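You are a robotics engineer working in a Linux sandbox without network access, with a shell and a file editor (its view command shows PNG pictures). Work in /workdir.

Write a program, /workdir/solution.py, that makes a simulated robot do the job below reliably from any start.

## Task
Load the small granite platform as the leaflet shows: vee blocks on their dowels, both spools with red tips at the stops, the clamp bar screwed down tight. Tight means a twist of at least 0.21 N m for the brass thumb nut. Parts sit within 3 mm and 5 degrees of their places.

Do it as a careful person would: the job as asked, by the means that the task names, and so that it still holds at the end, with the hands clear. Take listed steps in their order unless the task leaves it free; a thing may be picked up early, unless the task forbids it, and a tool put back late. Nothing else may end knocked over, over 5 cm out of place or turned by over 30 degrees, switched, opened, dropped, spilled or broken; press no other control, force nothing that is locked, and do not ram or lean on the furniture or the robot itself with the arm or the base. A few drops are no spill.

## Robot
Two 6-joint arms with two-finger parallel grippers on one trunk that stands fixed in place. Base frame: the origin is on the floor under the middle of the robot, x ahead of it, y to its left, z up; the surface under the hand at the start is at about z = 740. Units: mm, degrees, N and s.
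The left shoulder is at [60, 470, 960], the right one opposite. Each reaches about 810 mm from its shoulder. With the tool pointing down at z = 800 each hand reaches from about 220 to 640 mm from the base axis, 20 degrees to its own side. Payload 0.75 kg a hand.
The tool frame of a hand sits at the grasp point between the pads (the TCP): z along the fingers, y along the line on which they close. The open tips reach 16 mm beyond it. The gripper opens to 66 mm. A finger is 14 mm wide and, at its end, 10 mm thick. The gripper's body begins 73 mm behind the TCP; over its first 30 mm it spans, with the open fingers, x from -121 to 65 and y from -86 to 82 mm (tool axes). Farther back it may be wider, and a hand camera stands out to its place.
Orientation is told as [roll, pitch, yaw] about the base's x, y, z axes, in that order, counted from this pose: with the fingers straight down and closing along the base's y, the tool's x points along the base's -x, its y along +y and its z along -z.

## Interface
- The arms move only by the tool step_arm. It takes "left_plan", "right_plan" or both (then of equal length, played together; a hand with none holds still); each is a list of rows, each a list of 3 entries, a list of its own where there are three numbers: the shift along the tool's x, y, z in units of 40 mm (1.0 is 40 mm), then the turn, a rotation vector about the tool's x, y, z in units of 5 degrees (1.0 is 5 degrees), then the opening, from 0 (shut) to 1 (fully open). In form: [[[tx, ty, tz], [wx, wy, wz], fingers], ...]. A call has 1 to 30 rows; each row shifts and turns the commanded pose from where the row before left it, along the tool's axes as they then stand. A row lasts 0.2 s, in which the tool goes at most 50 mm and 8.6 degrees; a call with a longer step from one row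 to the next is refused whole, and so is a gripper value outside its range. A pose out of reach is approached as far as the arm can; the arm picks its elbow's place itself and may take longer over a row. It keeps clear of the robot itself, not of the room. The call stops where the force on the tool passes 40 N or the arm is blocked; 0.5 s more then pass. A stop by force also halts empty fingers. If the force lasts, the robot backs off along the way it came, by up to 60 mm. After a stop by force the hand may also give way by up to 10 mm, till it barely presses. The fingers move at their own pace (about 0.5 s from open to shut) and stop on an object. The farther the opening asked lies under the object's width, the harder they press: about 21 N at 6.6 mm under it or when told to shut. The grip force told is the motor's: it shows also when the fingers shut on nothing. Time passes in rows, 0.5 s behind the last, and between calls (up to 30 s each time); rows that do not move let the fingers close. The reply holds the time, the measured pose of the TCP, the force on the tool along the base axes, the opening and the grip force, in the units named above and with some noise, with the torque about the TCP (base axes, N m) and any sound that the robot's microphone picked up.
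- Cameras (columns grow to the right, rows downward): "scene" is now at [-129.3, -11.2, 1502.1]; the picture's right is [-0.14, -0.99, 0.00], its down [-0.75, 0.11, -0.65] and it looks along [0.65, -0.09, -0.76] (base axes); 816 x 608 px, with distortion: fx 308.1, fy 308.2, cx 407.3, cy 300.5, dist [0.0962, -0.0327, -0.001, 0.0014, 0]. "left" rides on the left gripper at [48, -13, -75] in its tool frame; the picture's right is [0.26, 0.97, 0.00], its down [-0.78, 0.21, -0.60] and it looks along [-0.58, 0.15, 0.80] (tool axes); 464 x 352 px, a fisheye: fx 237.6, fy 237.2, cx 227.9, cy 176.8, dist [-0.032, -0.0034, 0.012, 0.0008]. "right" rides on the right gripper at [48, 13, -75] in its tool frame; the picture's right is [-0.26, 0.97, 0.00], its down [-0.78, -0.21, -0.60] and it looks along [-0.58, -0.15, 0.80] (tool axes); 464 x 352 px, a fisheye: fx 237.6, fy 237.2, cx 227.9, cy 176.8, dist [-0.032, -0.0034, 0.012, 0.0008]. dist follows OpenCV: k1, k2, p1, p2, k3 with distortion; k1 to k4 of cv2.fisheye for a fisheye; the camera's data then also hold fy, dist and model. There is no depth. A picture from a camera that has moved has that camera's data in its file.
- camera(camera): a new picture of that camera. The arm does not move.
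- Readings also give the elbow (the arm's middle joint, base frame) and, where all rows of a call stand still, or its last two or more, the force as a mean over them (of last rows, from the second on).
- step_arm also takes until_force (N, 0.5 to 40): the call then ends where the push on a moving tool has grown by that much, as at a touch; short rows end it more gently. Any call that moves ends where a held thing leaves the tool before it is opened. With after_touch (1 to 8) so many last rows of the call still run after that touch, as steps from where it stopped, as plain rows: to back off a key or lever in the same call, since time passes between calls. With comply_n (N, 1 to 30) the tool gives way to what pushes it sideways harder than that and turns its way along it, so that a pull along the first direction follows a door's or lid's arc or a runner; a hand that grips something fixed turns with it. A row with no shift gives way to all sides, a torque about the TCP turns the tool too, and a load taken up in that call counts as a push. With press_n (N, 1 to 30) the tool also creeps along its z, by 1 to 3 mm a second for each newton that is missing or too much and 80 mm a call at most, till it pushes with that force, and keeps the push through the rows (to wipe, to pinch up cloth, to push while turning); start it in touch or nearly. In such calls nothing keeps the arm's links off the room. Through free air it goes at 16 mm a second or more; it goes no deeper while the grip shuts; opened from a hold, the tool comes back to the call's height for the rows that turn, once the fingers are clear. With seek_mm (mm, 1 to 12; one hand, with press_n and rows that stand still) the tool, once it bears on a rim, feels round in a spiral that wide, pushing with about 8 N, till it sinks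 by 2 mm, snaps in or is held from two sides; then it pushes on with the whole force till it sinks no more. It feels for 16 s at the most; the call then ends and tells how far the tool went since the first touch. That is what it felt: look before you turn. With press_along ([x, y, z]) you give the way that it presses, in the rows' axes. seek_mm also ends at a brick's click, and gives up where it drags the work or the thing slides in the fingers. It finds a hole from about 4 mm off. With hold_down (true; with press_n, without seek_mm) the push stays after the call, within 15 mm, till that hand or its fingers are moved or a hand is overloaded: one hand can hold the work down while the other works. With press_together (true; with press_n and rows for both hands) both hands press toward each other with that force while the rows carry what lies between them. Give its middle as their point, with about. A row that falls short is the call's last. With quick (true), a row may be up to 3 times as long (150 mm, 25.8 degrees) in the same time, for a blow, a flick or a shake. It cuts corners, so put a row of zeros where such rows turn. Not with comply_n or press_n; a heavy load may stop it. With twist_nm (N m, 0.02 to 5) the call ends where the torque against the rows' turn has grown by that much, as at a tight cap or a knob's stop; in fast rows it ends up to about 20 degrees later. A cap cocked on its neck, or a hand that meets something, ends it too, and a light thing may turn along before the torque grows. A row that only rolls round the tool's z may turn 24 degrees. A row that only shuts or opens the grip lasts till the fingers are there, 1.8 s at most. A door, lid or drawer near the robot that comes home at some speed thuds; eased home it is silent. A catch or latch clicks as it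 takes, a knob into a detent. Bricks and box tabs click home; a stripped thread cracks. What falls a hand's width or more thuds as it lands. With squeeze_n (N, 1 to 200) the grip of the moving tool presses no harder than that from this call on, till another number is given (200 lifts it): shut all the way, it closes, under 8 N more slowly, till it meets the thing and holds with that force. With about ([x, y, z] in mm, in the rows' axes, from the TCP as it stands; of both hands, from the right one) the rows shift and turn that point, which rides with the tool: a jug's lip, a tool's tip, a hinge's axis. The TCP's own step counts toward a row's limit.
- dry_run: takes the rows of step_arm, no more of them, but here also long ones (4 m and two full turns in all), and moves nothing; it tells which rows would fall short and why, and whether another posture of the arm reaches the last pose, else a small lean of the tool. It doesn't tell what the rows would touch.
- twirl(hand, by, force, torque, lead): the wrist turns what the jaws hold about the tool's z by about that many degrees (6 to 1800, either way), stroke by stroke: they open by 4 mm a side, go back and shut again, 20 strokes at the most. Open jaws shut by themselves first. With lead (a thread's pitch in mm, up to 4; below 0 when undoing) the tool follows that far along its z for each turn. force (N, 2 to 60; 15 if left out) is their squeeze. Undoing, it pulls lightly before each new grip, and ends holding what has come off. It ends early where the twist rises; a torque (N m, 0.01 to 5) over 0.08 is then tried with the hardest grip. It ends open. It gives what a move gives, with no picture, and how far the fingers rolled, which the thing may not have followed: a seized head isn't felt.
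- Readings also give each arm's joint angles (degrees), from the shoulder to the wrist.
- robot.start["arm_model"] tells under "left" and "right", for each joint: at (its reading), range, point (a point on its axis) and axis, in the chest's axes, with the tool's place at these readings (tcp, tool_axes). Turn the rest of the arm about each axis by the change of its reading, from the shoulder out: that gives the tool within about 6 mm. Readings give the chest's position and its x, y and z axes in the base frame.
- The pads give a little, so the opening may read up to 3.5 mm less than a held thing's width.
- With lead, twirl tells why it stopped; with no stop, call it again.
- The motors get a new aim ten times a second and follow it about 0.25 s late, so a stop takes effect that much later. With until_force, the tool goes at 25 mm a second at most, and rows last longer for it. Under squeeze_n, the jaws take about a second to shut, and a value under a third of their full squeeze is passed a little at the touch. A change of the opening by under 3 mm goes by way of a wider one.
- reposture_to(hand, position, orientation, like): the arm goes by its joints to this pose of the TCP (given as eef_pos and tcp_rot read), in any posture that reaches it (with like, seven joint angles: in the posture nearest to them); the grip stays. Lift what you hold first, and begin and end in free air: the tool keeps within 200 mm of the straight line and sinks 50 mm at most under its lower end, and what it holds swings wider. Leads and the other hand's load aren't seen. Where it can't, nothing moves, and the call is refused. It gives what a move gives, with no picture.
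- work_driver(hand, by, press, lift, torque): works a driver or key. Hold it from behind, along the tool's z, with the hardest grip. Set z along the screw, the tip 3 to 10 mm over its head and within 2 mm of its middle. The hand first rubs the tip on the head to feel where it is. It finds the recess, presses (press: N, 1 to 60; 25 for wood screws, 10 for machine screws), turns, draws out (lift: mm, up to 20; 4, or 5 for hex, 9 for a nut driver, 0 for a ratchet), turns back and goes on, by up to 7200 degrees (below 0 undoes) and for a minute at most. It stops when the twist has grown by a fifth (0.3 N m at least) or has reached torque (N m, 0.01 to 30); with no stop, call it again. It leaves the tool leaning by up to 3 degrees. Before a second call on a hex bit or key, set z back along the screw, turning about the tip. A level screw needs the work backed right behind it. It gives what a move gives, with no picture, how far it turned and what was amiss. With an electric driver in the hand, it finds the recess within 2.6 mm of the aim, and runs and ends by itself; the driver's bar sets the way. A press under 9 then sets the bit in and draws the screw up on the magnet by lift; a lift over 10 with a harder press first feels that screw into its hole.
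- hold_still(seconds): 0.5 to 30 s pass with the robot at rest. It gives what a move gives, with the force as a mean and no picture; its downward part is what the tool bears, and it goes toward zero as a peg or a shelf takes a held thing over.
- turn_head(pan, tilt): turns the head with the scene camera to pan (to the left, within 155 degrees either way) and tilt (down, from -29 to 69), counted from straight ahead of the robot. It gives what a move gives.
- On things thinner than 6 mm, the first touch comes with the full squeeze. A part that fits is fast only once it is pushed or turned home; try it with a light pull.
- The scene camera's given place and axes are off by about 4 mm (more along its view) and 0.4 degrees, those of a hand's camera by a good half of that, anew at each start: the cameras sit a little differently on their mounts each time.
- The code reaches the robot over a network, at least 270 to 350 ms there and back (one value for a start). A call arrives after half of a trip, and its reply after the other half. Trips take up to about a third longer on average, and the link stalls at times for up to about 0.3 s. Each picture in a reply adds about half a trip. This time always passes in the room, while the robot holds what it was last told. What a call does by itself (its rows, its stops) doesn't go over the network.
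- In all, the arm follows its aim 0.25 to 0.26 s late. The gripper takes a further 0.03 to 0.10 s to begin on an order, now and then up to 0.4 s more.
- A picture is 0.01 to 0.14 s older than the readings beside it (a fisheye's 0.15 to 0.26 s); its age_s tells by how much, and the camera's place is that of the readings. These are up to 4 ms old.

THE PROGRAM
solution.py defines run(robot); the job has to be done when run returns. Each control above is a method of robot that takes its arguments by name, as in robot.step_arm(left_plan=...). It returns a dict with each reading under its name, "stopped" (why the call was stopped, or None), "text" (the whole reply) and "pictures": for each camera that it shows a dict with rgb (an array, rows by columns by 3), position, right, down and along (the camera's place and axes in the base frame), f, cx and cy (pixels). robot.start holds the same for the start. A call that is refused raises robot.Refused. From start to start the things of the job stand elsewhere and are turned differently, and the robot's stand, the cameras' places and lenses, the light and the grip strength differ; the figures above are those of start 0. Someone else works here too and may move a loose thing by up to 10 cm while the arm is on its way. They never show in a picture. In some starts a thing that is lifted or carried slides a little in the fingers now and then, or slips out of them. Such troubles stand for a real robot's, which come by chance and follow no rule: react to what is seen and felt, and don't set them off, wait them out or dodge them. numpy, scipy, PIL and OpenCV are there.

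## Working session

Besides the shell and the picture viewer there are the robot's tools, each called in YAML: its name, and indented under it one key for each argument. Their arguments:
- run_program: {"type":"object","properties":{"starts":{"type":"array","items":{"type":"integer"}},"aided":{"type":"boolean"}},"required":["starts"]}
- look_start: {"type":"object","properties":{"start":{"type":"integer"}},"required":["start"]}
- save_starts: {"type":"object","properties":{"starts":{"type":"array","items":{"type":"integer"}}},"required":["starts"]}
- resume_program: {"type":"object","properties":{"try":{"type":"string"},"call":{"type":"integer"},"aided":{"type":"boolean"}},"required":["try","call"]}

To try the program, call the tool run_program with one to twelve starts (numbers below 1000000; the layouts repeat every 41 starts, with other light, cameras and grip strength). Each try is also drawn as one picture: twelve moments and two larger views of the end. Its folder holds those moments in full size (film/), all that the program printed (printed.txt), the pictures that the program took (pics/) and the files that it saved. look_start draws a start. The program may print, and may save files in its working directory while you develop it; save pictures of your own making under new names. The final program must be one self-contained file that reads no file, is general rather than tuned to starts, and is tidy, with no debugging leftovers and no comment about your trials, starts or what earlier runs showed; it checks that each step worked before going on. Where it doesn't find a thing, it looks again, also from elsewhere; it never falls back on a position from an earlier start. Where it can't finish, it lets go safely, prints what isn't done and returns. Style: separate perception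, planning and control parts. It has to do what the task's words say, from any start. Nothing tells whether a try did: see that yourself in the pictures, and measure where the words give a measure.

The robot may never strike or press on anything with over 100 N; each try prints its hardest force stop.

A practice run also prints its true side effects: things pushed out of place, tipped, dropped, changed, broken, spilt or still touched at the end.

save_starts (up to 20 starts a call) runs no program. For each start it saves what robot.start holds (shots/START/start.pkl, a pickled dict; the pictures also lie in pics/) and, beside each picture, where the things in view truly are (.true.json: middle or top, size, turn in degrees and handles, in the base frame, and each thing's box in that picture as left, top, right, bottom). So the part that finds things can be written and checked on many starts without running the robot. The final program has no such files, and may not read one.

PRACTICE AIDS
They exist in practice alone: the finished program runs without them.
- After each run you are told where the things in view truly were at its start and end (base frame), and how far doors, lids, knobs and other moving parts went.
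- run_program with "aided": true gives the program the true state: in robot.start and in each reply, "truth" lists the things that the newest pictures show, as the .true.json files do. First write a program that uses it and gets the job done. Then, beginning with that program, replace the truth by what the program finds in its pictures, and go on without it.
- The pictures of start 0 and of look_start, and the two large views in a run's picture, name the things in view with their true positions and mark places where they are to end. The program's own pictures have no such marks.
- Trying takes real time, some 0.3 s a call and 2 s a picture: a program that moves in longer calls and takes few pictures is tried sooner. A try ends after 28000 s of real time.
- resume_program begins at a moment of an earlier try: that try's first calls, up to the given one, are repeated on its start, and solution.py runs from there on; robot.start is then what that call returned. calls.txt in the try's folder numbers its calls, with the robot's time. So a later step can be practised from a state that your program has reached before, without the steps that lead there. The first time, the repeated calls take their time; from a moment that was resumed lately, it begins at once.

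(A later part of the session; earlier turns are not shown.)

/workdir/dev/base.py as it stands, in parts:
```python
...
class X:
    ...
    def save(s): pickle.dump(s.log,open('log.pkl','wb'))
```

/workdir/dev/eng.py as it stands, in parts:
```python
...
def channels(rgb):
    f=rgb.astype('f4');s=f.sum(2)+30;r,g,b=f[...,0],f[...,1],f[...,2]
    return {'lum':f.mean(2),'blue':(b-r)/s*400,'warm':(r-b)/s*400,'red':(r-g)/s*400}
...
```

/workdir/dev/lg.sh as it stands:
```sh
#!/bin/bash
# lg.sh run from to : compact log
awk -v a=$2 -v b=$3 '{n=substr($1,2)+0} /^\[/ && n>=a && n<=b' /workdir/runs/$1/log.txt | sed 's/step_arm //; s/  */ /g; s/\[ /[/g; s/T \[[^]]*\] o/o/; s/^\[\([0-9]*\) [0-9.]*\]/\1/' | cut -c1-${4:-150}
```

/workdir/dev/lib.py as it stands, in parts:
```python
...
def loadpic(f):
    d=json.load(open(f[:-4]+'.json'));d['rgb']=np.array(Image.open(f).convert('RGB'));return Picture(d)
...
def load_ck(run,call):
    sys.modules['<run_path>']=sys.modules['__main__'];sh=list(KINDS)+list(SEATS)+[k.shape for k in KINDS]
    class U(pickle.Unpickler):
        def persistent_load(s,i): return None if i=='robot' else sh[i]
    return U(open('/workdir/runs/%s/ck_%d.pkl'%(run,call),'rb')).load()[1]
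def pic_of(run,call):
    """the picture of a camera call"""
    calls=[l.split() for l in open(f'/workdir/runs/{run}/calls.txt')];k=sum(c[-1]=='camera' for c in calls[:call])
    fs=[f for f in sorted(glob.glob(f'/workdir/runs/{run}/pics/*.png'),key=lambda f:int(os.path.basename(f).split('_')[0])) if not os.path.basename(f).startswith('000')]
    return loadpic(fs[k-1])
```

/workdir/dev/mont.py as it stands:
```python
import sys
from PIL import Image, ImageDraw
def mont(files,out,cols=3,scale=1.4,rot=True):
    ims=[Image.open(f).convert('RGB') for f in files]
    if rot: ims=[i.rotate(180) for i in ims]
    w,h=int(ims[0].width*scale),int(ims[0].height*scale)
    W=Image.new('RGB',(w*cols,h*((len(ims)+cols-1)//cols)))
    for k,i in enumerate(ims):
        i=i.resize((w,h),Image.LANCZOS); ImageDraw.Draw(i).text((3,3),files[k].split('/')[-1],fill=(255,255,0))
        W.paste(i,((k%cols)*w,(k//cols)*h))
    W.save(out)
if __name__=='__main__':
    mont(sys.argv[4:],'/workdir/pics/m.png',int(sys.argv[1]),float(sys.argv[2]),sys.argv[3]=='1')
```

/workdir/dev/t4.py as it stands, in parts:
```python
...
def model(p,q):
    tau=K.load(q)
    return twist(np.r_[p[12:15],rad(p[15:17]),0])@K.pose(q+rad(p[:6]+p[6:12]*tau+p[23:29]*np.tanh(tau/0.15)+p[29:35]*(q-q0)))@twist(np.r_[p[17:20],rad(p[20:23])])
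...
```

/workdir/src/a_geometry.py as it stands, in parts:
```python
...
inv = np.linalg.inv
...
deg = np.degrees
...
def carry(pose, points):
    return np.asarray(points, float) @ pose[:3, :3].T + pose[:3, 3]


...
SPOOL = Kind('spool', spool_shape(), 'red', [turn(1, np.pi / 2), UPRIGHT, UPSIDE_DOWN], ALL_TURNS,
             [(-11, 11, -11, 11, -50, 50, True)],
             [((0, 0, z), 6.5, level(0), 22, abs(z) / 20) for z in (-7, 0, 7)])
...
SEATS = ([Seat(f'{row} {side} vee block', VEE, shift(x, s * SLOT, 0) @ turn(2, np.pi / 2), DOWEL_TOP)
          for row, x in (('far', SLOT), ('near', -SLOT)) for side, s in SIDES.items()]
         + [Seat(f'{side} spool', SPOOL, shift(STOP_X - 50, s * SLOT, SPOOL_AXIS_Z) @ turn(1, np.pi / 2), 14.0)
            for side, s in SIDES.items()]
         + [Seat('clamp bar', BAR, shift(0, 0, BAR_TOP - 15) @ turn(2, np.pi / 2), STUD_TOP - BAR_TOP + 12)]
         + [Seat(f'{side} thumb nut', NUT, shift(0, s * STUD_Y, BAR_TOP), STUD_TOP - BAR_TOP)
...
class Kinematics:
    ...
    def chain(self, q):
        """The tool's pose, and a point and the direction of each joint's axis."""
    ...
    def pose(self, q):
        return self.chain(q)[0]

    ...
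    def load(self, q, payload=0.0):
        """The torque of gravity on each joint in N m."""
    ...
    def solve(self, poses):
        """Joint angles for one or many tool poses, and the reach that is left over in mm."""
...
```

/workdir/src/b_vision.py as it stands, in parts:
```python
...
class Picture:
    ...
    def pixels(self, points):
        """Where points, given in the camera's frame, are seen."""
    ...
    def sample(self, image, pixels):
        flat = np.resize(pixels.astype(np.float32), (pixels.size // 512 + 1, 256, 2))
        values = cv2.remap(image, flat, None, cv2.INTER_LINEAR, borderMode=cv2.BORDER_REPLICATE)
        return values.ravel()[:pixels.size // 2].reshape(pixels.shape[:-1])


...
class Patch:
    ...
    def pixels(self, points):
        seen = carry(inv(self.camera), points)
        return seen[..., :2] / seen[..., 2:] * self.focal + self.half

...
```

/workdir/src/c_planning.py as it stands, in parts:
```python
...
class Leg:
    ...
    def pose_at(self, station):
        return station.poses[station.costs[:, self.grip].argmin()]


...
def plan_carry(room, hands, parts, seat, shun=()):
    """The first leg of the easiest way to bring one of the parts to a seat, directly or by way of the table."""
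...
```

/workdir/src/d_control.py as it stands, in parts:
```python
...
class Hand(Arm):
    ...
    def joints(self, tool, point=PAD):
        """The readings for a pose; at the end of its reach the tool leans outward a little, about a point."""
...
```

```bash
cd /workdir; dev/lg.sh 016_start0 86 110; echo; dev/lg.sh 016_start1 19 40; echo; dev/lg.sh 016_start8 19 50
```

```text
86 placed near left vee block left 1.0 116 [0. 0.3 -1.5] [0.2 0.1 -0.1]
86 CHECKPOINT near left vee block
86 stock [2.6 1.1 -0.6] [0. 0.1 -0. ] [0.1 0.5 -1.3 0. 0.6 0.3]
87 . left 23 [291.1 428.6 1009.8] F [6.2 -1.8 0.9] o 38.6 0.1 
87 stock [1.5 0.2 -1.4] [-0.2 -0.3 0.1] [-0. -0.6 0.2 0.1 0.1 0.1]
88 . right 17 [328.2 -16. 913.7] F [-5.2 -9. -0.2] o 65.9 0.1 
89 inspect 0.77 66 [-0.7 1.8 0. ] [0. 0. 1. 802.5]
89 leg left spool right 1 305 False 3.7
89 stock [-0.9 -2.6 -2.5] [0. -0.2 0.1] [-0.3 -0.2 -0.2 -0. 0.1 -0.1]
90 . right 24 [307.2 -1.6 913.4] F [0. 0.2 2.3] o 65.9 0.1 
90 stock [1.4 -0.4 -0. ] [0.4 0.6 -0.1] [-0. 0.1 -0.3 0.7 0.2 -0.4]
91 . right 4 [306.5 0.1 845.8] F [-0.2 1.4 1.1] o 65.9 0.1 
92 . right 1 [306.2 -0.2 844.8] F [-0.3 0.8 1.8] o 34.8 0.1 
93 pick spool 20 share 0.57 141 [-0.5 0.4 0. ] [0.6 0.9 -0.8] [0.3 0.1 0.1]
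93 stock [2.5 0.9 -0.1] [-0.2 0.1 -0.1] [0.2 0.3 -0.2 -0. -0.2 0.1]
94 . right 4 [320.7 -3.7 826.5] F [-2.2 -7.4 2.9] o 34.8 0.1 
95 pick spool 0 share 0.61 165 [0.2 -0.2 0.1] [0.2 0.4 0.7] [0.2 0.1 0. ]
95 stock [-0.2 1. -0.3] [-0.1 0.2 0.1] [-0. -0. -0.2 0.1 -0.1 -0.1]
96 . right 3 [330.3 -8. 809.1] F [-0.3 2.2 2.5] o 34.8 0.0 
97 . right 3 [331.2 -7.7 808.1] F [-1.8 -0.6 5.1] o 21.5 20.3 
97 gripped 21.5 of 22 20.3
97 stock [0.9 0.1 0.9] [-0.4 -0.4 -0.2] [0.1 0.1 0.3 -0.7 -0.3 0.4]
98 . right 6 [330.5 -9.7 832.9] F [2.2 10. -6.8] o 21.5 20.5 
99 held 21.5 moved [-1.8 -0.3 -0.7] [-0. -0.8 0.2] F [2.2 10. -6.8]
99 stock [4.6 -2.5 2.9] [0.7 0.3 -0.2] [-0. 0.5 -0.1 0.5 0.2 -0. ]
100 . right 5 [331.2 -9.6 914.2] F [0.9 1.4 -6.5] o 21.5 20.2 
100 stock [0.5 0. 0.2] [0.2 0.2 -0.2] [-0. 0.1 -0.3 0.3 0.2 -0.4]
101 . right 30 [315.7 -255.4 921.5] F [2.3 6.7 -4.3] o 21.5 20.9 
102 . right 2 [307.9 -272.2 916.9] F [2.9 6.5 -3.7] o 21.5 20.7 
102 stock [0.8 0. 0.6] [0. 0.1 0.1] [-0.2 0.1 -0. -0.3 -0.2 0.3]
103 . right 13 [319.4 -272.2 835.8] F [0.6 0. -0.2] o 21.5 20.8 
104 held 21.5 moved [-0.4 0. 0.1] [-0.1 0.9 0.3] F [0.6 0. -0.2]
104 stock [48.6 -5. -37.9] [-1.4 5. 0.4] [0.2 -11. -2.3 21.4 3.7 -24.5]
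105 . right 13 [319.9 -272.6 835.4] F [-2. -2.1 0.5] o 21.5 20.6 
105 stock [55.5 -5.3 -49.6] [-1.2 6.2 0.3] [0.8 -14. -1.6 25. 3.9 -28.4]
106 . right 13 [322.4 -273.4 836.6] F [-4.6 -3.3 0.5] o 21.5 21.6 

19 . right 14 [290.9 -428.6 1009.6] F [6.6 1.7 1.2] o 65.8 0.0 
19 CHECKPOINT set up
19 /workdir/runs/016_start1 594.3267212730827 -37.800456477052336
19 stock [2.6 -1.3 0. ] [-0.1 0.2 -0.1] [-0.5 -0.3 0.2 0.1 0.3 -0.6]
20 . left 13 [647.9 368.1 860.5] F [-13.2 2.3 -0.6] o 66.1 0.0 
21 inspect 0.95 125 [-1.4 -1. 0. ] [-0. -0. 1. 738.4]
21 leg far left vee block left 4 310 True 5.5
21 stock [-2.9 -2.4 -2.8] [-0.4 -0.2 -0. ] [-0.4 0.2 -1. 0.4 0.5 -0.6]
22 . left 19 [655.2 406.4 814.5] F [10.1 0.9 -4.2] o 66.1 0.0 
23 . left 1 [655.4 406.9 813.6] F [10.1 1.1 -4.1] o 49.0 0.1 
24 pick vee block 20 share 0.9 156 [-1.1 -0.5 -0.2] [0.6 -0.4 1.1] [0.2 0.2 0.2]
24 stock [2.9 1.6 -0.9] [-0. 0.2 0.4] [0.3 0.2 -0.2 0.3 0.1 0.4]
25 . left 4 [662.6 391.2 791.8] F [-9.9 -0.2 3.1] o 49.0 0.0 
26 pick vee block 0 share 0.82 168 [0.2 0.3 0.4] [0.3 -0.2 0.2] [0.1 0.2 0.1]
26 stock [1.4 0.3 1.3] [-0.1 -0.2 0.2] [0. 0.3 -0. -0.4 -0.1 0.6]
27 . left 3 [667.4 383.2 775.7] F [-8.2 -0.1 3.5] o 49.0 0.1 
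28 . left 3 [668.8 383.1 775.7] F [-5.6 -0.4 1.9] o 35.1 29.3 
28 gripped 35.1 of 36.1 29.3
28 stock [0.5 1.2 1. ] [0. 0. -0.] [0. 0.4 -0.6 0.2 0.1 -0.3]
29 . left 3 [667.4 382.1 792.8] F [-7.4 -1. 1.5] o 0.0 21.3 stopped in row 3 (left hand): the held thing left the tool; the commanded pose is now the 

19 . right 15 [291.8 -428.2 1010.1] F [7.7 2.4 2.3] o 66.2 0.0 
19 CHECKPOINT set up
19 /workdir/runs/016_start8 546.8420665847274 -43.89243753908095
19 stock [1.7 0.6 0.8] [-0.1 0. -0.1] [-0. -0.3 0.4 0.1 -0.1 -0.1]
20 . left 8 [462.4 373.7 863.3] F [-7.1 1.3 0. ] o 66.2 0.1 
21 inspect 0.95 99 [-4.6 -0.7 -0. ] [-0. -0. 1. 737.3]
21 leg far left vee block left 4 320 True 3.7
21 stock [-1.3 -0.9 -1. ] [-0.1 -0.2 -0. ] [-0.2 -0. -0.2 0.1 0. -0.3]
22 . left 25 [454.8 373.6 813.1] F [1.4 -0.9 1.9] o 66.2 0.0 
23 . left 1 [454.1 374.2 812.5] F [1.7 -1.6 0.7] o 49.1 0.1 
24 pick vee block 20 share 0.97 166 [-1.6 1.6 -0.3] [0.4 0.6 0.6] [0.1 0.2 0.2]
24 stock [1. 0.9 0.8] [-0.2 0.1 0.1] [-0. 0.1 0.1 -0.1 -0. 0. ]
25 . left 4 [459.3 382.6 790.9] F [-4.7 1.8 3.5] o 49.1 0.0 
25 stock [0.8 -1.8 -0.8] [0.4 0.3 -0.1] [-0. -0.1 -0.1 -0.1 -0.4 0. ]
26 . left 1 [458.2 384.7 790.3] F [2.2 -1.5 1.4] o 49.1 0.0 
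27 pick vee block 0 share 0.97 196 [-0.1 0. 0.2] [0.1 0. -0.2] [0.1 0.1 0.1]
27 stock [0.1 -0. 0.6] [0. 0.1 -0.2] [0.1 0. 0. 0. -0.2 -0.2]
28 . left 3 [458.1 393.1 771.8] F [-3.5 1.2 2.5] o 49.1 0.1 
28 stock [1.1 3.2 0.9] [-0.7 -0.1 0.3] [-0.1 0.1 0.2 -0.4 0.4 0.3]
29 . left 1 [463.5 390.6 774.3] F [-1.4 0.5 -4.4] o 49.1 0.0 
29 stock [-0.5 -2.6 -1.3] [0.4 0.2 -0.3] [0. -0.1 -0.3 -0.1 -0.1 -0. ]
30 . left 1 [461.3 392.2 774.1] F [2.2 -1. 0.1] o 49.1 0.2 
31 . left 3 [460.6 392.5 774.3] F [-2.2 0.5 0.9] o 35.4 26.8 
31 gripped 35.4 of 36.1 26.8
31 stock [-0.9 0.8 -0.8] [-0.1 -0.2 -0. ] [-0. -0.2 0.1 -0. 0.3 0. ]
32 . left 3 [460.8 392.1 787.6] F [4. -3.6 -5.7] o 35.4 26.9 
33 held 35.4 moved [-0.3 0.1 0. ] [-0.2 0.8 -1.2] F [4. -3.6 -5.7]
33 CHECKPOINT fetched
33 stock [1. -0.4 1.1] [0.4 0.1 0.1] [0. 0. 0.3 0.3 -0.6 -0.3]
34 . left 8 [460.7 389.6 912.8] F [-0.2 0.9 -4.6] o 35.4 27.0 
34 stock [0.6 -0. 0.2] [0.2 -0.1 0.1] [-0.1 -0. 0.2 0.1 -0.2 -0.1]
35 . left 18 [581.3 7. 913.9] F [-10.8 8.3 -1.6] o 34.5 24.9 
35 stock [2.1 1. 2.1] [-0.2 0.6 -0.1] [0. 0.5 -0.7 0.2 0.8 -0.2]
36 . left 2 [581.8 5.9 877.2] F [1.1 -0.6 0.6] o 34.5 25.1 
37 held 34.5 moved [-1. 0.2 0.7] [-1.4 1.4 -3.7] F [1.1 -0.6 0.6]
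37 stock [0. -0.2 1.4] [0.1 0.2 0. ] [0. 0.5 -0.8 -0.1 0.5 0.1]
38 . left 3 [581.2 9. 864.6] F [12.9 -10.4 -4.6] o 34.5 24.3 
39 held 34.5 SLID moved [0.2 -0.4 0.1] [-1.9 -0.6 0.4] F [12.9 -10.4 -4.6]
39 line up [0.8 -0.7 -0.7] [0.7 -1.6 0.8]
39 stock [0. 0.1 0.3] [-0.1 -0. 0. ] [-0. 0. -0. 0.2 -0.1 -0.1]
40 . left 3 [581.4 10.6 860.5] F [-3. 2.1 2.7] o 34.1 24.4 
41 . left 16 [585.4 17.6 855.7] F [-0.9 4.7 -4.2] o 3.0 26.8 stopped in row 12 (left hand): the held thing left the tool; the commanded pose is now th
```

```bash
cd /workdir; dev/lg.sh 016_start2 19 70 | grep -v stock; echo; dev/lg.sh 016_start18 19 80 | grep -v stock
```

```text
19 . right 16 [290.4 -429.1 1009.7] F [5. 1.6 1.1] o 66.2 0.1 
19 CHECKPOINT set up
19 /workdir/runs/016_start2 538.5117165064017 13.94897065728106
20 . right 8 [449.4 -368.1 851.7] F [-6.7 -2. 0.6] o 66.2 0.0 
21 inspect 0.98 194 [3.8 3.2 0. ] [0. -0. 1. 738.8]
21 leg clamp bar right 5 0 False 3.7
22 . right 4 [466.5 -375. 803.6] F [-6.8 -1.1 1.2] o 66.2 0.1 
23 . right 1 [467.2 -375.5 803.3] F [-4.7 -1.7 2.1] o 34.9 0.1 
24 pick clamp bar 20 share 1.0 152 [0.4 0.5 1.9] [0.8 1. -0.2] [0.9 0.4 0.8]
25 . right 3 [468. -373.9 781. ] F [-5.7 -1.3 3. ] o 34.9 0.0 
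26 pick clamp bar 0 share 1.0 155 [0.9 -0.1 -0.3] [0.1 -0. 0. ] [0.7 0.3 0.5]
27 . right 3 [469.1 -373.2 760.1] F [-5.3 -1.3 2.6] o 34.9 0.1 
28 . right 3 [469.9 -374.1 759.5] F [-2.7 0.1 5.2] o 21.3 27.8 
28 gripped 21.3 of 22 27.8
29 . right 3 [471.7 -373.8 775.1] F [3. 0.5 -6.3] o 21.3 28.1 
30 held 21.3 moved [0.1 -0.2 -0.5] [-0.2 0.4 0.1] F [3. 0.5 -6.3]
31 . right 30 [503.3 -357.8 779. ] F [-7.6 -2.1 0.2] o 21.3 27.8 
32 . right 9 [513.6 -353.1 780.1] F [-7.6 -2.3 0.1] o 21.3 27.8 
33 held 21.3 moved [0.6 0. -0.4] [-0. -0.3 -0.1] F [-7.6 -2.3 0.1]
34 . right 2 [513.3 -355.5 765.8] F [1.8 0.1 1.6] o 21.3 27.6 
35 . right 1 [513.2 -354.7 766.3] F [6.8 1.9 -5. ] o 21.3 27.7 
36 . right 2 [515.7 -353.9 760.9] F [-5.4 -1.3 1.5] o 21.3 27.5 
36 lower 2 2.2 [-5.4 -1.3 1.5]
37 . right 2 [516.6 -354. 759.9] F [-5.1 -0.2 4.4] o 21.3 27.6 
37 lower -1 1.2 [-5.1 -0.2 4.4]
38 . right 2 [516.8 -354. 759.7] F [-9.1 -2.2 9.4] o 21.3 27.7 
38 lower -4 1.0 [-9.1 -2.2 9.4]
39 . right 1 [517. -354. 759.7] F [-1.8 -0.3 6.9] o 21.3 27.9 
40 . right 1 [516.4 -353.8 759.5] F [5.6 2.2 -0.3] o 35.3 0.1 
41 . right 6 [518. -353.4 807.7] F [-0.8 0. -4.2] o 35.3 0.1 
42 . right 30 [512.4 -343.8 846.9] F [-0.9 -0.7 -4.7] o 65.9 0.1 
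43 . right 7 [510.6 -339.7 856.5] F [3.3 0. -3.7] o 65.9 0.0 
44 inspect 0.74 154 [-1.5 1.6 -1.1] [0. -0. 1. 739.7]
44 leg clamp bar right 4 310 True 2.5
45 . right 29 [491.7 -378.9 796.6] F [5. -0.5 -5.5] o 65.9 0.1 
46 . right 1 [491.6 -379.5 796.2] F [4. -0.5 -4.5] o 35.0 0.1 
47 pick clamp bar 20 share 1.0 153 [1.1 -0. 0.8] [0. 0.3 -0.3] [1.2 1.2 0.3]
48 . right 4 [502.5 -367.4 775.1] F [-5.6 -0.1 2.3] o 35.0 0.1 
49 pick clamp bar 0 share 0.96 176 [0.4 -0.5 -0.7] [-0.2 -0.3 0.2] [0.1 0.1 0.1]
50 . right 3 [510.9 -360.2 758.5] F [-4.2 -0.4 4.7] o 35.0 0.0 
51 . right 3 [511.1 -358.7 757.8] F [-4.1 0. 3.5] o 21.1 27.0 
51 gripped 21.1 of 22 27.0
52 . right 3 [509.8 -358.6 770.5] F [5. -0.6 -8.8] o 21.1 27.1 
53 held 21.1 moved [-0.1 -0.1 -3.4] [-0.2 0.7 0.9] F [5. -0.6 -8.8]
53 CHECKPOINT fetched
54 . right 6 [510.8 -357.9 913.5] F [1.9 -0.9 -5.2] o 21.1 27.2 
55 . right 15 [547.4 -3.1 909.2] F [-12.6 -8.9 -0.7] o 21.1 26.7 
56 held 21.1 moved [-0.3 0.2 0.2] [0.1 -0.2 -0.6] F [-12.6 -8.9 -0.7]
57 . right 2 [546.6 -4.2 897.4] F [2.5 1.7 0.9] o 21.1 27.1 
58 held 21.1 moved [0. -0.1 0.1] [0. 0. 0.1] F [2.5 1.7 0.9]
58 line up [0.5 -0.5 -3.3] [-0.5 0.1 -0. ]
59 . right 1 [545.4 -3.9 896.9] F [10.9 7.7 -3.6] o 21.1 27.1 
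60 held 21.1 moved [-0. 0. -0.] [-0. -0. -0.1] F [10.9 7.7 -3.6]
60 line up [-0.3 -0.7 -2.3] [-0.5 0.2 0. ]
61 . right 3 [546.6 -4.6 894.7] F [6. 3.2 0.5] o 21.1 26.7 
62 . right 16 [545. -4.8 886.5] F [-11.1 -4.8 -0.4] o 21.1 27.3 
63 held 21.1 SLID moved [0.6 0.3 -0.1] [2.4 17.3 -1.9] F [-11.1 -4.8 -0.4]
63 platform not seen
63 seen [-0.5 -5.2 15.1] [-17.5 -2.4 -0.9] [-11.1 -4.8 -0.4]
64 . right 4 [545.1 -4. 902.5] F [3.1 2.3 -5.4] o 21.1 27.4 
65 . right 12 [547. -2.9 904.7] F [0.8 1.3 3.8] o 21.1 27.1 

19 . right 17 [292.2 -429.4 1009.5] F [4.9 1.5 1.4] o 66.0 0.0 
19 CHECKPOINT set up
19 /workdir/runs/016_start18 491.10230914407504 8.213601457119504
20 . right 10 [342.4 -213.9 850.9] F [-4. -3.2 0.4] o 66.0 0.1 
21 inspect 1.0 205 [-1. -0.2 -0. ] [0. -0. 1. 740.]
21 leg clamp bar right 6 30 True 0.9
22 . right 22 [333.8 -185.9 802.8] F [-2.6 -6. 1.8] o 66.0 0.1 
23 . right 1 [334. -185.6 802.9] F [-0.8 -3.2 1.6] o 35.1 0.1 
24 pick clamp bar 20 share 1.0 173 [-0.6 0.7 0.7] [0.1 -0.3 -0.1] [0.2 0.3 0.7]
25 . right 4 [337.5 -193.3 779.6] F [-0.3 1.1 2.1] o 35.1 0.1 
26 . right 1 [339. -191.4 778.9] F [-3.1 -6.2 2.7] o 35.1 0.0 
27 pick clamp bar 0 share 1.0 172 [-0.1 -0.5 -0.3] [0.2 -0. 0.1] [0.2 0.3 0.5]
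28 . right 3 [342.2 -197.8 759.3] F [1. 1.9 2.2] o 35.1 0.1 
29 . right 1 [342.9 -198. 759.5] F [-3.2 -5.3 1.2] o 35.1 0.2 
30 . right 3 [343.3 -198. 759.6] F [-3.3 -4. 3.6] o 21.4 32.6 
30 gripped 21.4 of 22 32.6
31 . right 3 [343.3 -198.4 774.7] F [2.7 5.6 -6.1] o 21.4 32.6 
32 held 21.4 moved [0. 0. 0.1] [-0.1 0.3 -0. ] F [2.7 5.6 -6.1]
32 CHECKPOINT fetched
33 . right 8 [343.7 -201.9 978.9] F [0.7 0. -5.1] o 21.4 32.1 
34 . right 30 [465.5 -24.7 961.4] F [-11. -10.3 -5.5] o 21.4 32.3 
35 . right 6 [492.7 -3.9 968.1] F [-3.5 -3.3 -0.9] o 21.4 32.9 
36 . right 4 [490.4 -4.9 904.3] F [12.6 11.7 -1.5] o 21.4 32.8 
37 held 21.4 moved [-1.2 -0.2 -0.1] [0.2 0.4 0.4] F [12.6 11.7 -1.5]
38 . right 2 [490.4 -4.8 895. ] F [2.5 0.8 1.1] o 21.4 33.2 
39 held 21.4 moved [0. 0. -0.] [0. -0. -0.] F [2.5 0.8 1.1]
39 line up [-1. -1.2 -0.4] [-0. 0.1 -0.1]
40 . right 1 [492. -3.4 894.1] F [1.1 0.3 0.4] o 21.4 32.2 
41 held 21.4 moved [-0.1 -0. 0.1] [-0. -0.1 -0. ] F [1.1 0.3 0.4]
41 line up [1. 0.5 -1.2] [0.1 -0.4 -0.2]
42 . right 3 [490.9 -3.7 887.8] F [1.9 1.3 1.6] o 21.4 33.0 
43 . right 16 [490.4 -5. 881.5] F [-6.1 -3.1 -4.3] o 21.4 32.3 
44 held 21.4 moved [0.2 0.1 -0. ] [0.2 -0.1 0.2] F [-6.1 -3.1 -4.3]
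44 seen [-0.7 -1.4 17. ] [-0.6 0.5 -0.1] [-6.1 -3.1 -4.3]
45 . right 16 [490.8 -5. 872.1] F [-5.1 -1.9 -1.9] o 21.4 32.0 
46 . right 16 [490.5 -5.1 865.4] F [-6.9 -5.8 0.2] o 21.4 32.2 
47 . right 3 [490.8 -4.8 864.5] F [-10.3 -9.7 0.9] o 21.4 32.1 
48 held 21.4 moved [-0. -0. 0.2] [-0.3 0.4 0.1] F [-10.3 -9.7 0.9]
48 seen [-0.5 -0.7 0. ] [-0.1 0.2 -0.2] [-10.3 -9.7 0.9]
49 . right 1 [490.8 -4.5 864.5] F [-4.2 -4. 0.8] o 21.4 32.0 
50 . right 1 [491.2 -4.2 864.5] F [1.3 1. 1.4] o 29.2 0.0 
51 . right 6 [492.9 -17.3 910.9] F [0.9 1.8 -3. ] o 29.2 0.0 
52 placed clamp bar right 1.0 152 [-0.5 -0.6 0.5] [0.1 0.6 -0.2]
52 CHECKPOINT clamp bar
53 . right 16 [334.8 -352.3 852.7] F [6.1 2.9 -1.5] o 65.8 0.0 
54 inspect 0.78 65 [1.5 -2.9 0. ] [0. 0. 1. 738.9]
54 leg right thumb nut right 0 10 True 0.1
55 . right 16 [346.8 -352.1 806.7] F [-2.3 -1.2 2.2] o 65.8 0.1 
56 . right 1 [347.2 -352. 806.6] F [-3.2 -2.3 1.3] o 43.2 0.1 
57 pick thumb nut 20 share 0.98 114 [-0. 1.5 -2.5] [0.9 -0.8 -1.5] [0.1 0.1 0.5]
58 . right 4 [343.8 -355. 778.7] F [0.8 1.5 2.4] o 43.2 0.0 
59 . right 1 [344.2 -354.6 777.8] F [-3.5 -3.1 3. ] o 43.2 0.0 
60 . right 1 [345.8 -353.9 778.4] F [-5.1 -3.1 1.9] o 43.2 0.1 
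61 pick thumb nut 0 share 0.81 118 [0.3 -0. 1. ] [0.3 -0.3 -0.1] [0.1 0.1 0.3]
62 . right 3 [345.5 -355.8 759.6] F [1.3 2. 2.6] o 43.2 0.2 
63 . right 3 [345.4 -357. 758.5] F [-1.3 -0.6 2.1] o 28.7 32.2 
63 gripped 28.7 of 30 32.2
64 . right 3 [344.8 -357.4 774.2] F [0.3 1.2 -5.9] o 28.7 32.4 
65 held 28.7 SLID moved [-0.1 -0.4 -2.5] [-1.6 3.7 -1.7] F [0.3 1.2 -5.9]
66 . right 6 [346.9 -359.2 916.6] F [0.5 0.2 -4.5] o 28.7 32.4 
67 . right 30 [493.6 -89.8 917.2] F [-10.1 -9.9 -2.2] o 28.7 32.4 
68 . right 1 [494.3 -81. 915.3] F [-11.4 -10.3 -3.2] o 28.6 32.1 
69 held 28.6 moved [0.2 0.1 -0.4] [0. -1.1 -0.2] F [-11.4 -10.3 -3.2]
69 CHECKPOINT nut over
70 . right 2 [493.6 -79.8 903.2] F [12.9 11.8 -0.2] o 28.6 32.4 
71 held 28.6 moved [0. -0. 0.] [0. -0.9 -0.1] F [12.9 11.8 -0.2]
71 line up [-0.3 -0.3 0.3] [-1.3 0.3 -0. ]
71 tool [0. 0.1 -1. ]
72 . right 3 [493.3 -80.1 895.6] F [9.4 8.4 -0.2] o 28.6 32.7 
73 . right 16 [493.1 -80.7 890.9] F [-5.6 -5.3 0.7] o 28.7 31.9 
74 held 28.7 moved [-0.2 -0.2 0.5] [0. 1.1 -0.1] F [-5.6 -5.3 0.7]
74 seen [-0.7 -0.4 6.6] [0.5 0. 0.4] [-5.6 -5.3 0.7]
74 [-0.7 -0.4 6.6] [0.5 0. 0.4]
74 CHECKPOINT nut on
```

```bash
cd /workdir; python3 dev/mont.py 3 1.2 1 runs/016_start0/c0095_right.jpg runs/016_start0/c0099_right.jpg runs/016_start0/c0104_right.jpg runs/016_start2/c0060_right.jpg runs/016_start2/c0063_right.jpg runs/016_start2/c0066_right.jpg runs/016_start8/c0033_left.jpg runs/016_start8/c0037_left.jpg runs/016_start8/c0039_left.jpg; ls runs/016_start0 runs/016_start0/film
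```

```text
runs/016_start0:
c0002_left.jpg
c0004_right.jpg
c0005_scene.jpg
c0007_left.jpg
c0009_left.jpg
c0011_left.jpg
c0014_right.jpg
c0016_right.jpg
c0018_right.jpg
c0021_right.jpg
c0024_right.jpg
c0026_right.jpg
c0030_right.jpg
c0034_right.jpg
c0036_right.jpg
c0038_right.jpg
c0040_right.jpg
c0043_right.jpg
c0046_right.jpg
c0050_right.jpg
c0053_left.jpg
c0056_left.jpg
c0058_left.jpg
c0062_left.jpg
c0066_left.jpg
c0068_left.jpg
c0070_left.jpg
c0072_left.jpg
c0074_left.jpg
c0076_left.jpg
c0079_left.jpg
c0082_left.jpg
c0086_left.jpg
c0089_right.jpg
c0093_right.jpg
c0095_right.jpg
c0099_right.jpg
c0104_right.jpg
calls.txt
ck_19.pkl
ck_30.pkl
ck_50.pkl
ck_62.pkl
ck_86.pkl
film
film.png
log.txt
pics
printed.txt
solution.py

runs/016_start0/film:
00_0s.png
01_14s.png
02_26s.png
03_52s.png
04_72s.png
05_85s.png
06_106s.png
07_119s.png
08_144s.png
09_172s.png
10_196s.png
11_222s.png
```

View /workdir/pics/m.png

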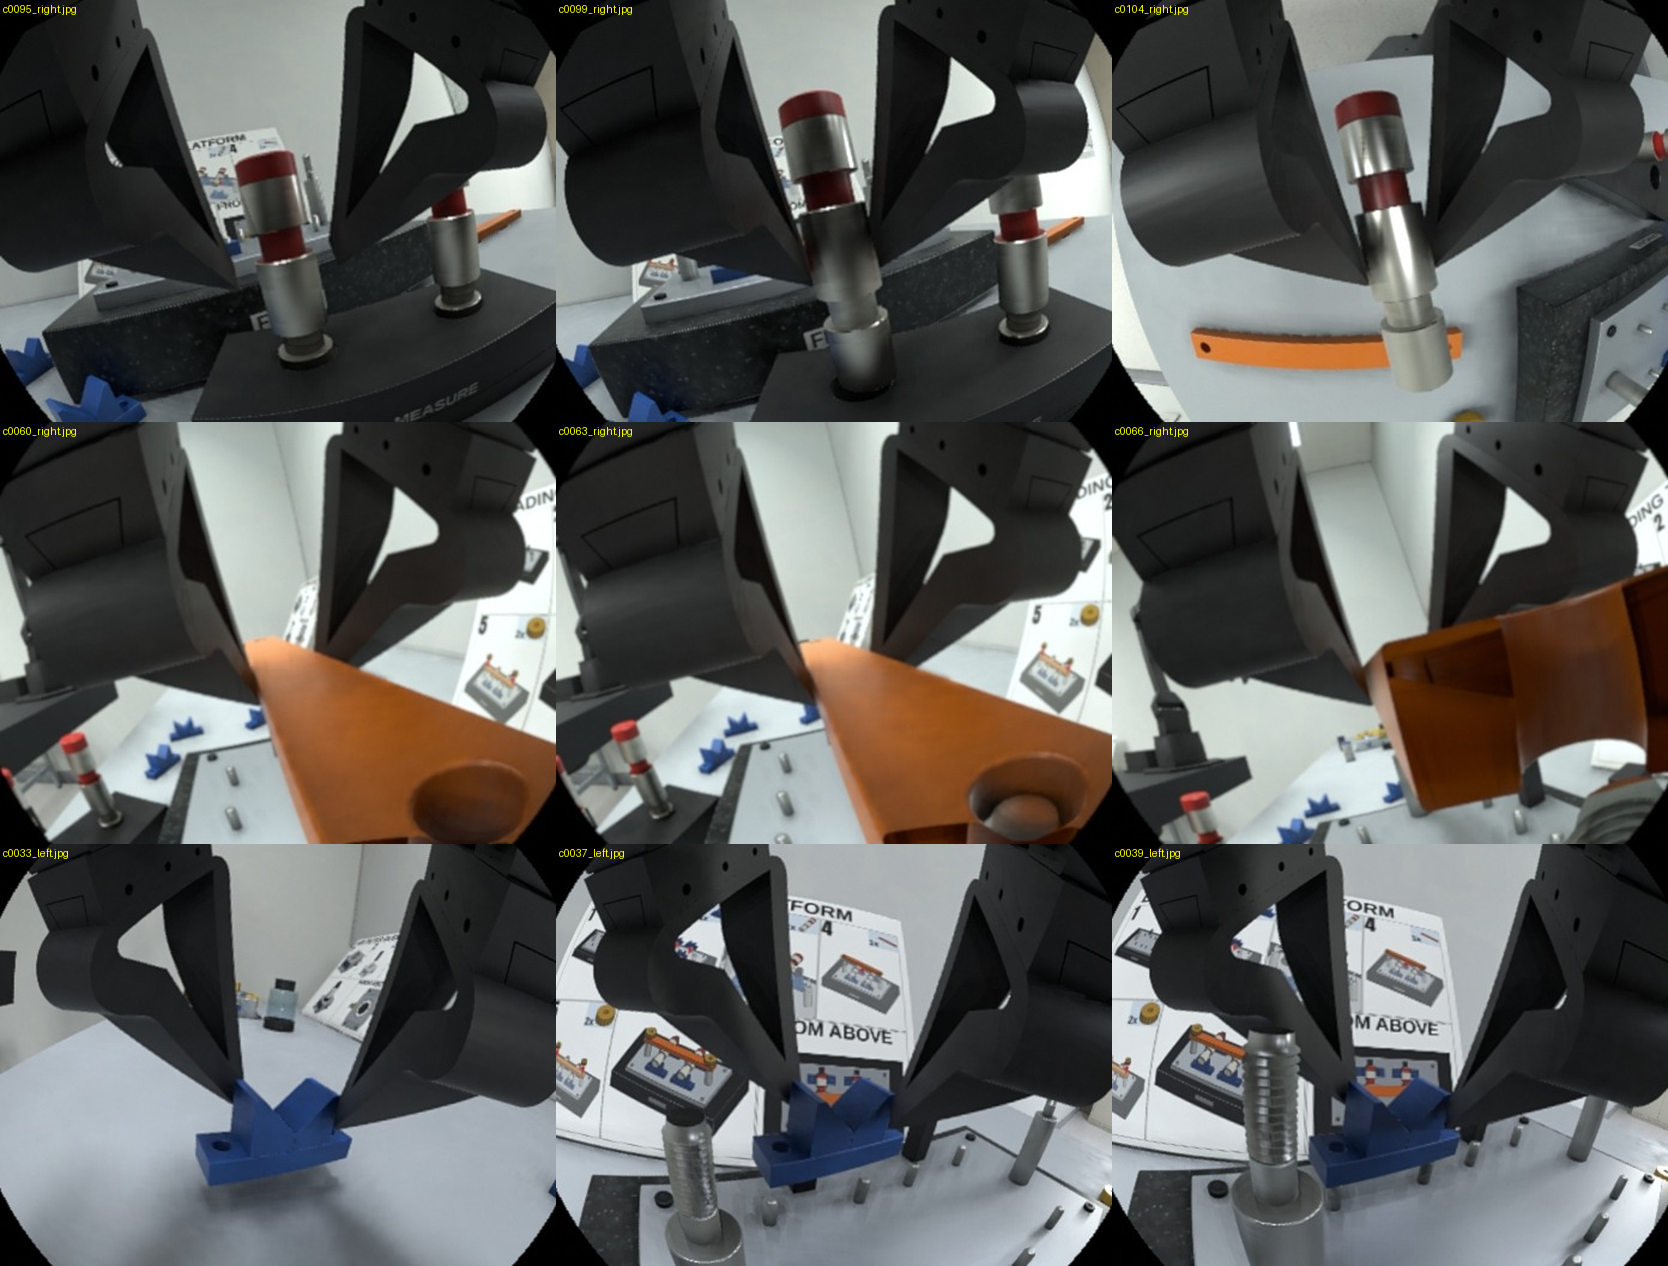

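View /workdir/runs/016_start0/film.png

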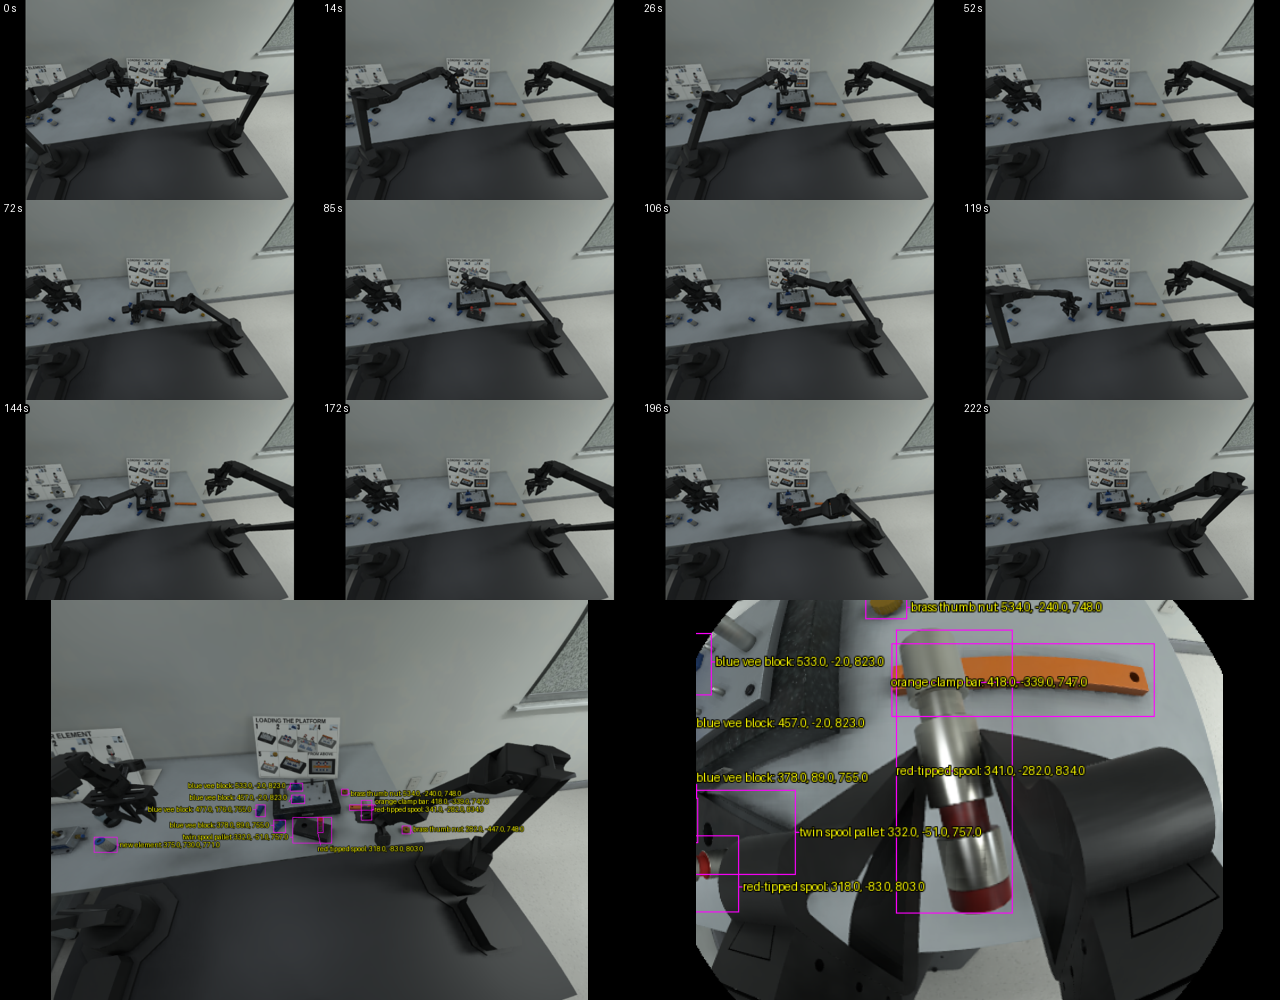

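```bash
cd /workdir; tail -5 runs/016_start0/calls.txt; grep -n "^\[10[3-6]" runs/016_start0/log.txt | cut -c1-200; cat > dev/t14.py <<'E'
exec(open('/workdir/dev/lib.py').read())
job=load_ck('016_start0',86)
parts=[p for p in job.room.loose if p.kind is SPOOL]
leg=plan_carry(job.room,job.hands,parts,SEATS[4])
h=leg.hand
for st in (leg.start,leg.end):
    t=leg.pose_at(st)@SPOOL.grips[leg.grip];print(h.side,t,deg(h.calibration.joints(t)[0]))
p=pic_of('016_start0',104);t=p.pose@job.hands[1].calibration.told;print(t,deg(job.hands[1].model.solve(t)[0]))
print(job.hands[1].model.chain(job.hands[1].model.solve(t)[0])[1])
E
python3 dev/t14.py
```

```text
102 210.3 s step_arm
103 213.0 s step_arm
104 213.5 s camera
105 220.2 s step_arm
106 221.8 s step_arm
172:[103 213.0]       . step_arm right 13 [ 319.4 -272.2  835.8] F [ 0.6  0.  -0.2] T [-0.8 -0.6 -1.2] o 21.5 20.8  
173:[104 213.0]   held 21.5  moved [-0.4  0.   0.1] [-0.1  0.9  0.3] F [ 0.6  0.  -0.2]
174:[104 213.0]       stock [ 48.6  -5.  -37.9] [-1.4  5.   0.4] [  0.2 -11.   -2.3  21.4   3.7 -24.5]
175:[105 220.2]       . step_arm right 13 [ 319.9 -272.6  835.4] F [-2.  -2.1  0.5] T [ 0.7  1.6 -0.1] o 21.5 20.6  
176:[105 220.2]       stock [ 55.5  -5.3 -49.6] [-1.2  6.2  0.3] [  0.8 -14.   -1.6  25.    3.9 -28.4]
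177:[106 221.8]       . step_arm right 13 [ 322.4 -273.4  836.6] F [-4.6 -3.3  0.5] T [-1.1 -0.8 -0.5] o 21.5 21.6  
right [[ -0.55   0.26   0.79 342.98]
 [  0.15   0.97  -0.21 -15.63]
 [ -0.82   0.    -0.57 810.89]
 [  0.     0.     0.     1.  ]] [ 76.96  49.92  77.24 -60.56  68.71 124.2 ]
right [[   0.82    0.04    0.57  311.88]
 [   0.04   -1.      0.02 -277.28]
 [   0.57   -0.     -0.82  756.34]
 [   0.      0.      0.      1.  ]] [  54.8    21.91  147.12 -114.05   27.09  -15.61]
[[   0.78    0.03    0.62  319.79]
 [   0.01   -1.      0.03 -272.57]
 [   0.62   -0.02   -0.78  835.94]
 [   0.      0.      0.      1.  ]] [ 54.67   5.18 145.33 -84.09  29.48 -50.27]
[[  60.   -470.    960.  ]
 [  60.   -470.    960.  ]
 [ 110.22 -399.16 1253.36]
 [ 195.64 -278.67  992.24]
 [ 195.64 -278.67  992.24]
 [ 195.64 -278.67  992.24]]
```

View /workdir/runs/016_start0/film/11_222s.png

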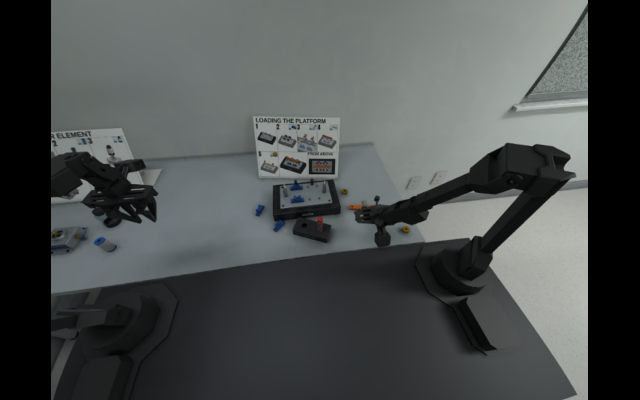

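```bash
cd /workdir; cat > dev/t15.py <<'E'
exec(open('/workdir/dev/lib.py').read())
for n in (0,1,2,7,9,18):
    p=loadpic(f'/workdir/shots/{n}/pics/000_scene.png');L=p.channels['light']
    out=[]
    for y in (-300,-200,-100,0,100,250,350):
        xs=np.arange(60,300,1.0);pts=np.c_[xs,np.full(len(xs),y),np.full(len(xs),813.)]
        v=p.sample(L,p.pixels(carry(inv(p.pose),pts)));d=v[4:]-v[:-4];out.append(xs[d.argmax()+2])
    print(n,out,p.pose[:3,3])
E
python3 dev/t15.py; python3 -c "
import pickle;d=pickle.load(open('/workdir/shots/0/start.pkl','rb'));print(d['text'][:1500] if 'text' in d else d.keys())"
```

```text
0 [np.float64(191.0), np.float64(191.0), np.float64(192.0), np.float64(192.0), np.float64(192.0), np.float64(193.0), np.float64(192.0)] [-129.3  -11.2 1502.1]
1 [np.float64(230.0), np.float64(184.0), np.float64(185.0), np.float64(185.0), np.float64(280.0), np.float64(281.0), np.float64(281.0)] [-130.8    9.4 1499.7]
2 [np.float64(233.0), np.float64(232.0), np.float64(232.0), np.float64(232.0), np.float64(232.0), np.float64(231.0), np.float64(231.0)] [-127.7    4.4 1503.7]
7 [np.float64(178.0), np.float64(185.0), np.float64(177.0), np.float64(178.0), np.float64(292.0), np.float64(228.0), np.float64(228.0)] [-126.7    8.4 1505.8]
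9 [np.float64(189.0), np.float64(189.0), np.float64(190.0), np.float64(189.0), np.float64(189.0), np.float64(282.0), np.float64(282.0)] [-133.     1.  1496.1]
18 [np.float64(186.0), np.float64(187.0), np.float64(188.0), np.float64(189.0), np.float64(189.0), np.float64(190.0), np.float64(190.0)] [-130.8    0.1 1499. ]
clock: 0.0
left_eef_pos: [328.2, 133.6, 1043.9]
left_tcp_rot: [0.4, 0.5, -0.1]
left_ft_force: [-0.8, 0.6, 0.0]
left_ft_torque: [0.02, -0.02, -0.03]
left_opening: 66.1
left_grasp_force: 0.1
left_joint angles: [51.4, 14.5, 0.0, 74.0, 0.1, 92.2, 51.3]
left_elbow: [143.5, 367.0, 1239.1]
right_eef_pos: [324.3, -142.5, 1016.1]
right_tcp_rot: [-0.5, 0.3, 0.0]
right_ft_force: [0.1, -0.3, 0.4]
right_ft_torque: [0.0, -0.02, 0.0]
right_opening: 66.0
right_grasp_force: 0.0
right_joint angles: [51.1, 12.7, 0.0, 81.9, 0.0, 86.1, 51.0]
right_elbow: [137.7, -373.1, 1240.8]
chest position: [-0.0, 0.0, 960.0]
chest axes: [[1.0, -0.0002, 0.0], [0.0002, 1.0, 0.0], [0.0, 0.0, 1.0]]
head pan, tilt: [-8.3, 49.3]
```

View /workdir/runs/016_start0/c0005_scene.jpg

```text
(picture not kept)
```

```bash
cd /workdir; cat > dev/t15.py <<'E'
exec(open('/workdir/dev/lib.py').read())
p=pic_of('016_start9',5);im=cv2.resize((np.clip(p.rgb/255.,0,1)**0.55*255).astype(np.uint8),None,fx=2,fy=2,interpolation=cv2.INTER_CUBIC)
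for z,c in ((813,(255,0,0)),(833,(0,255,0)),(960,(0,0,255)),(780,(255,255,0))):
    for y in (-470,470):
        px=p.pixels(carry(inv(p.pose),np.array([[60,y,z]],float)))[0]*2;cv2.circle(im,tuple(px.astype(int).tolist()),3,c,-1)
Image.fromarray(im[500:]).save('/workdir/pics/m.png')
E
python3 dev/t15.py
```

```text
(no output)
```

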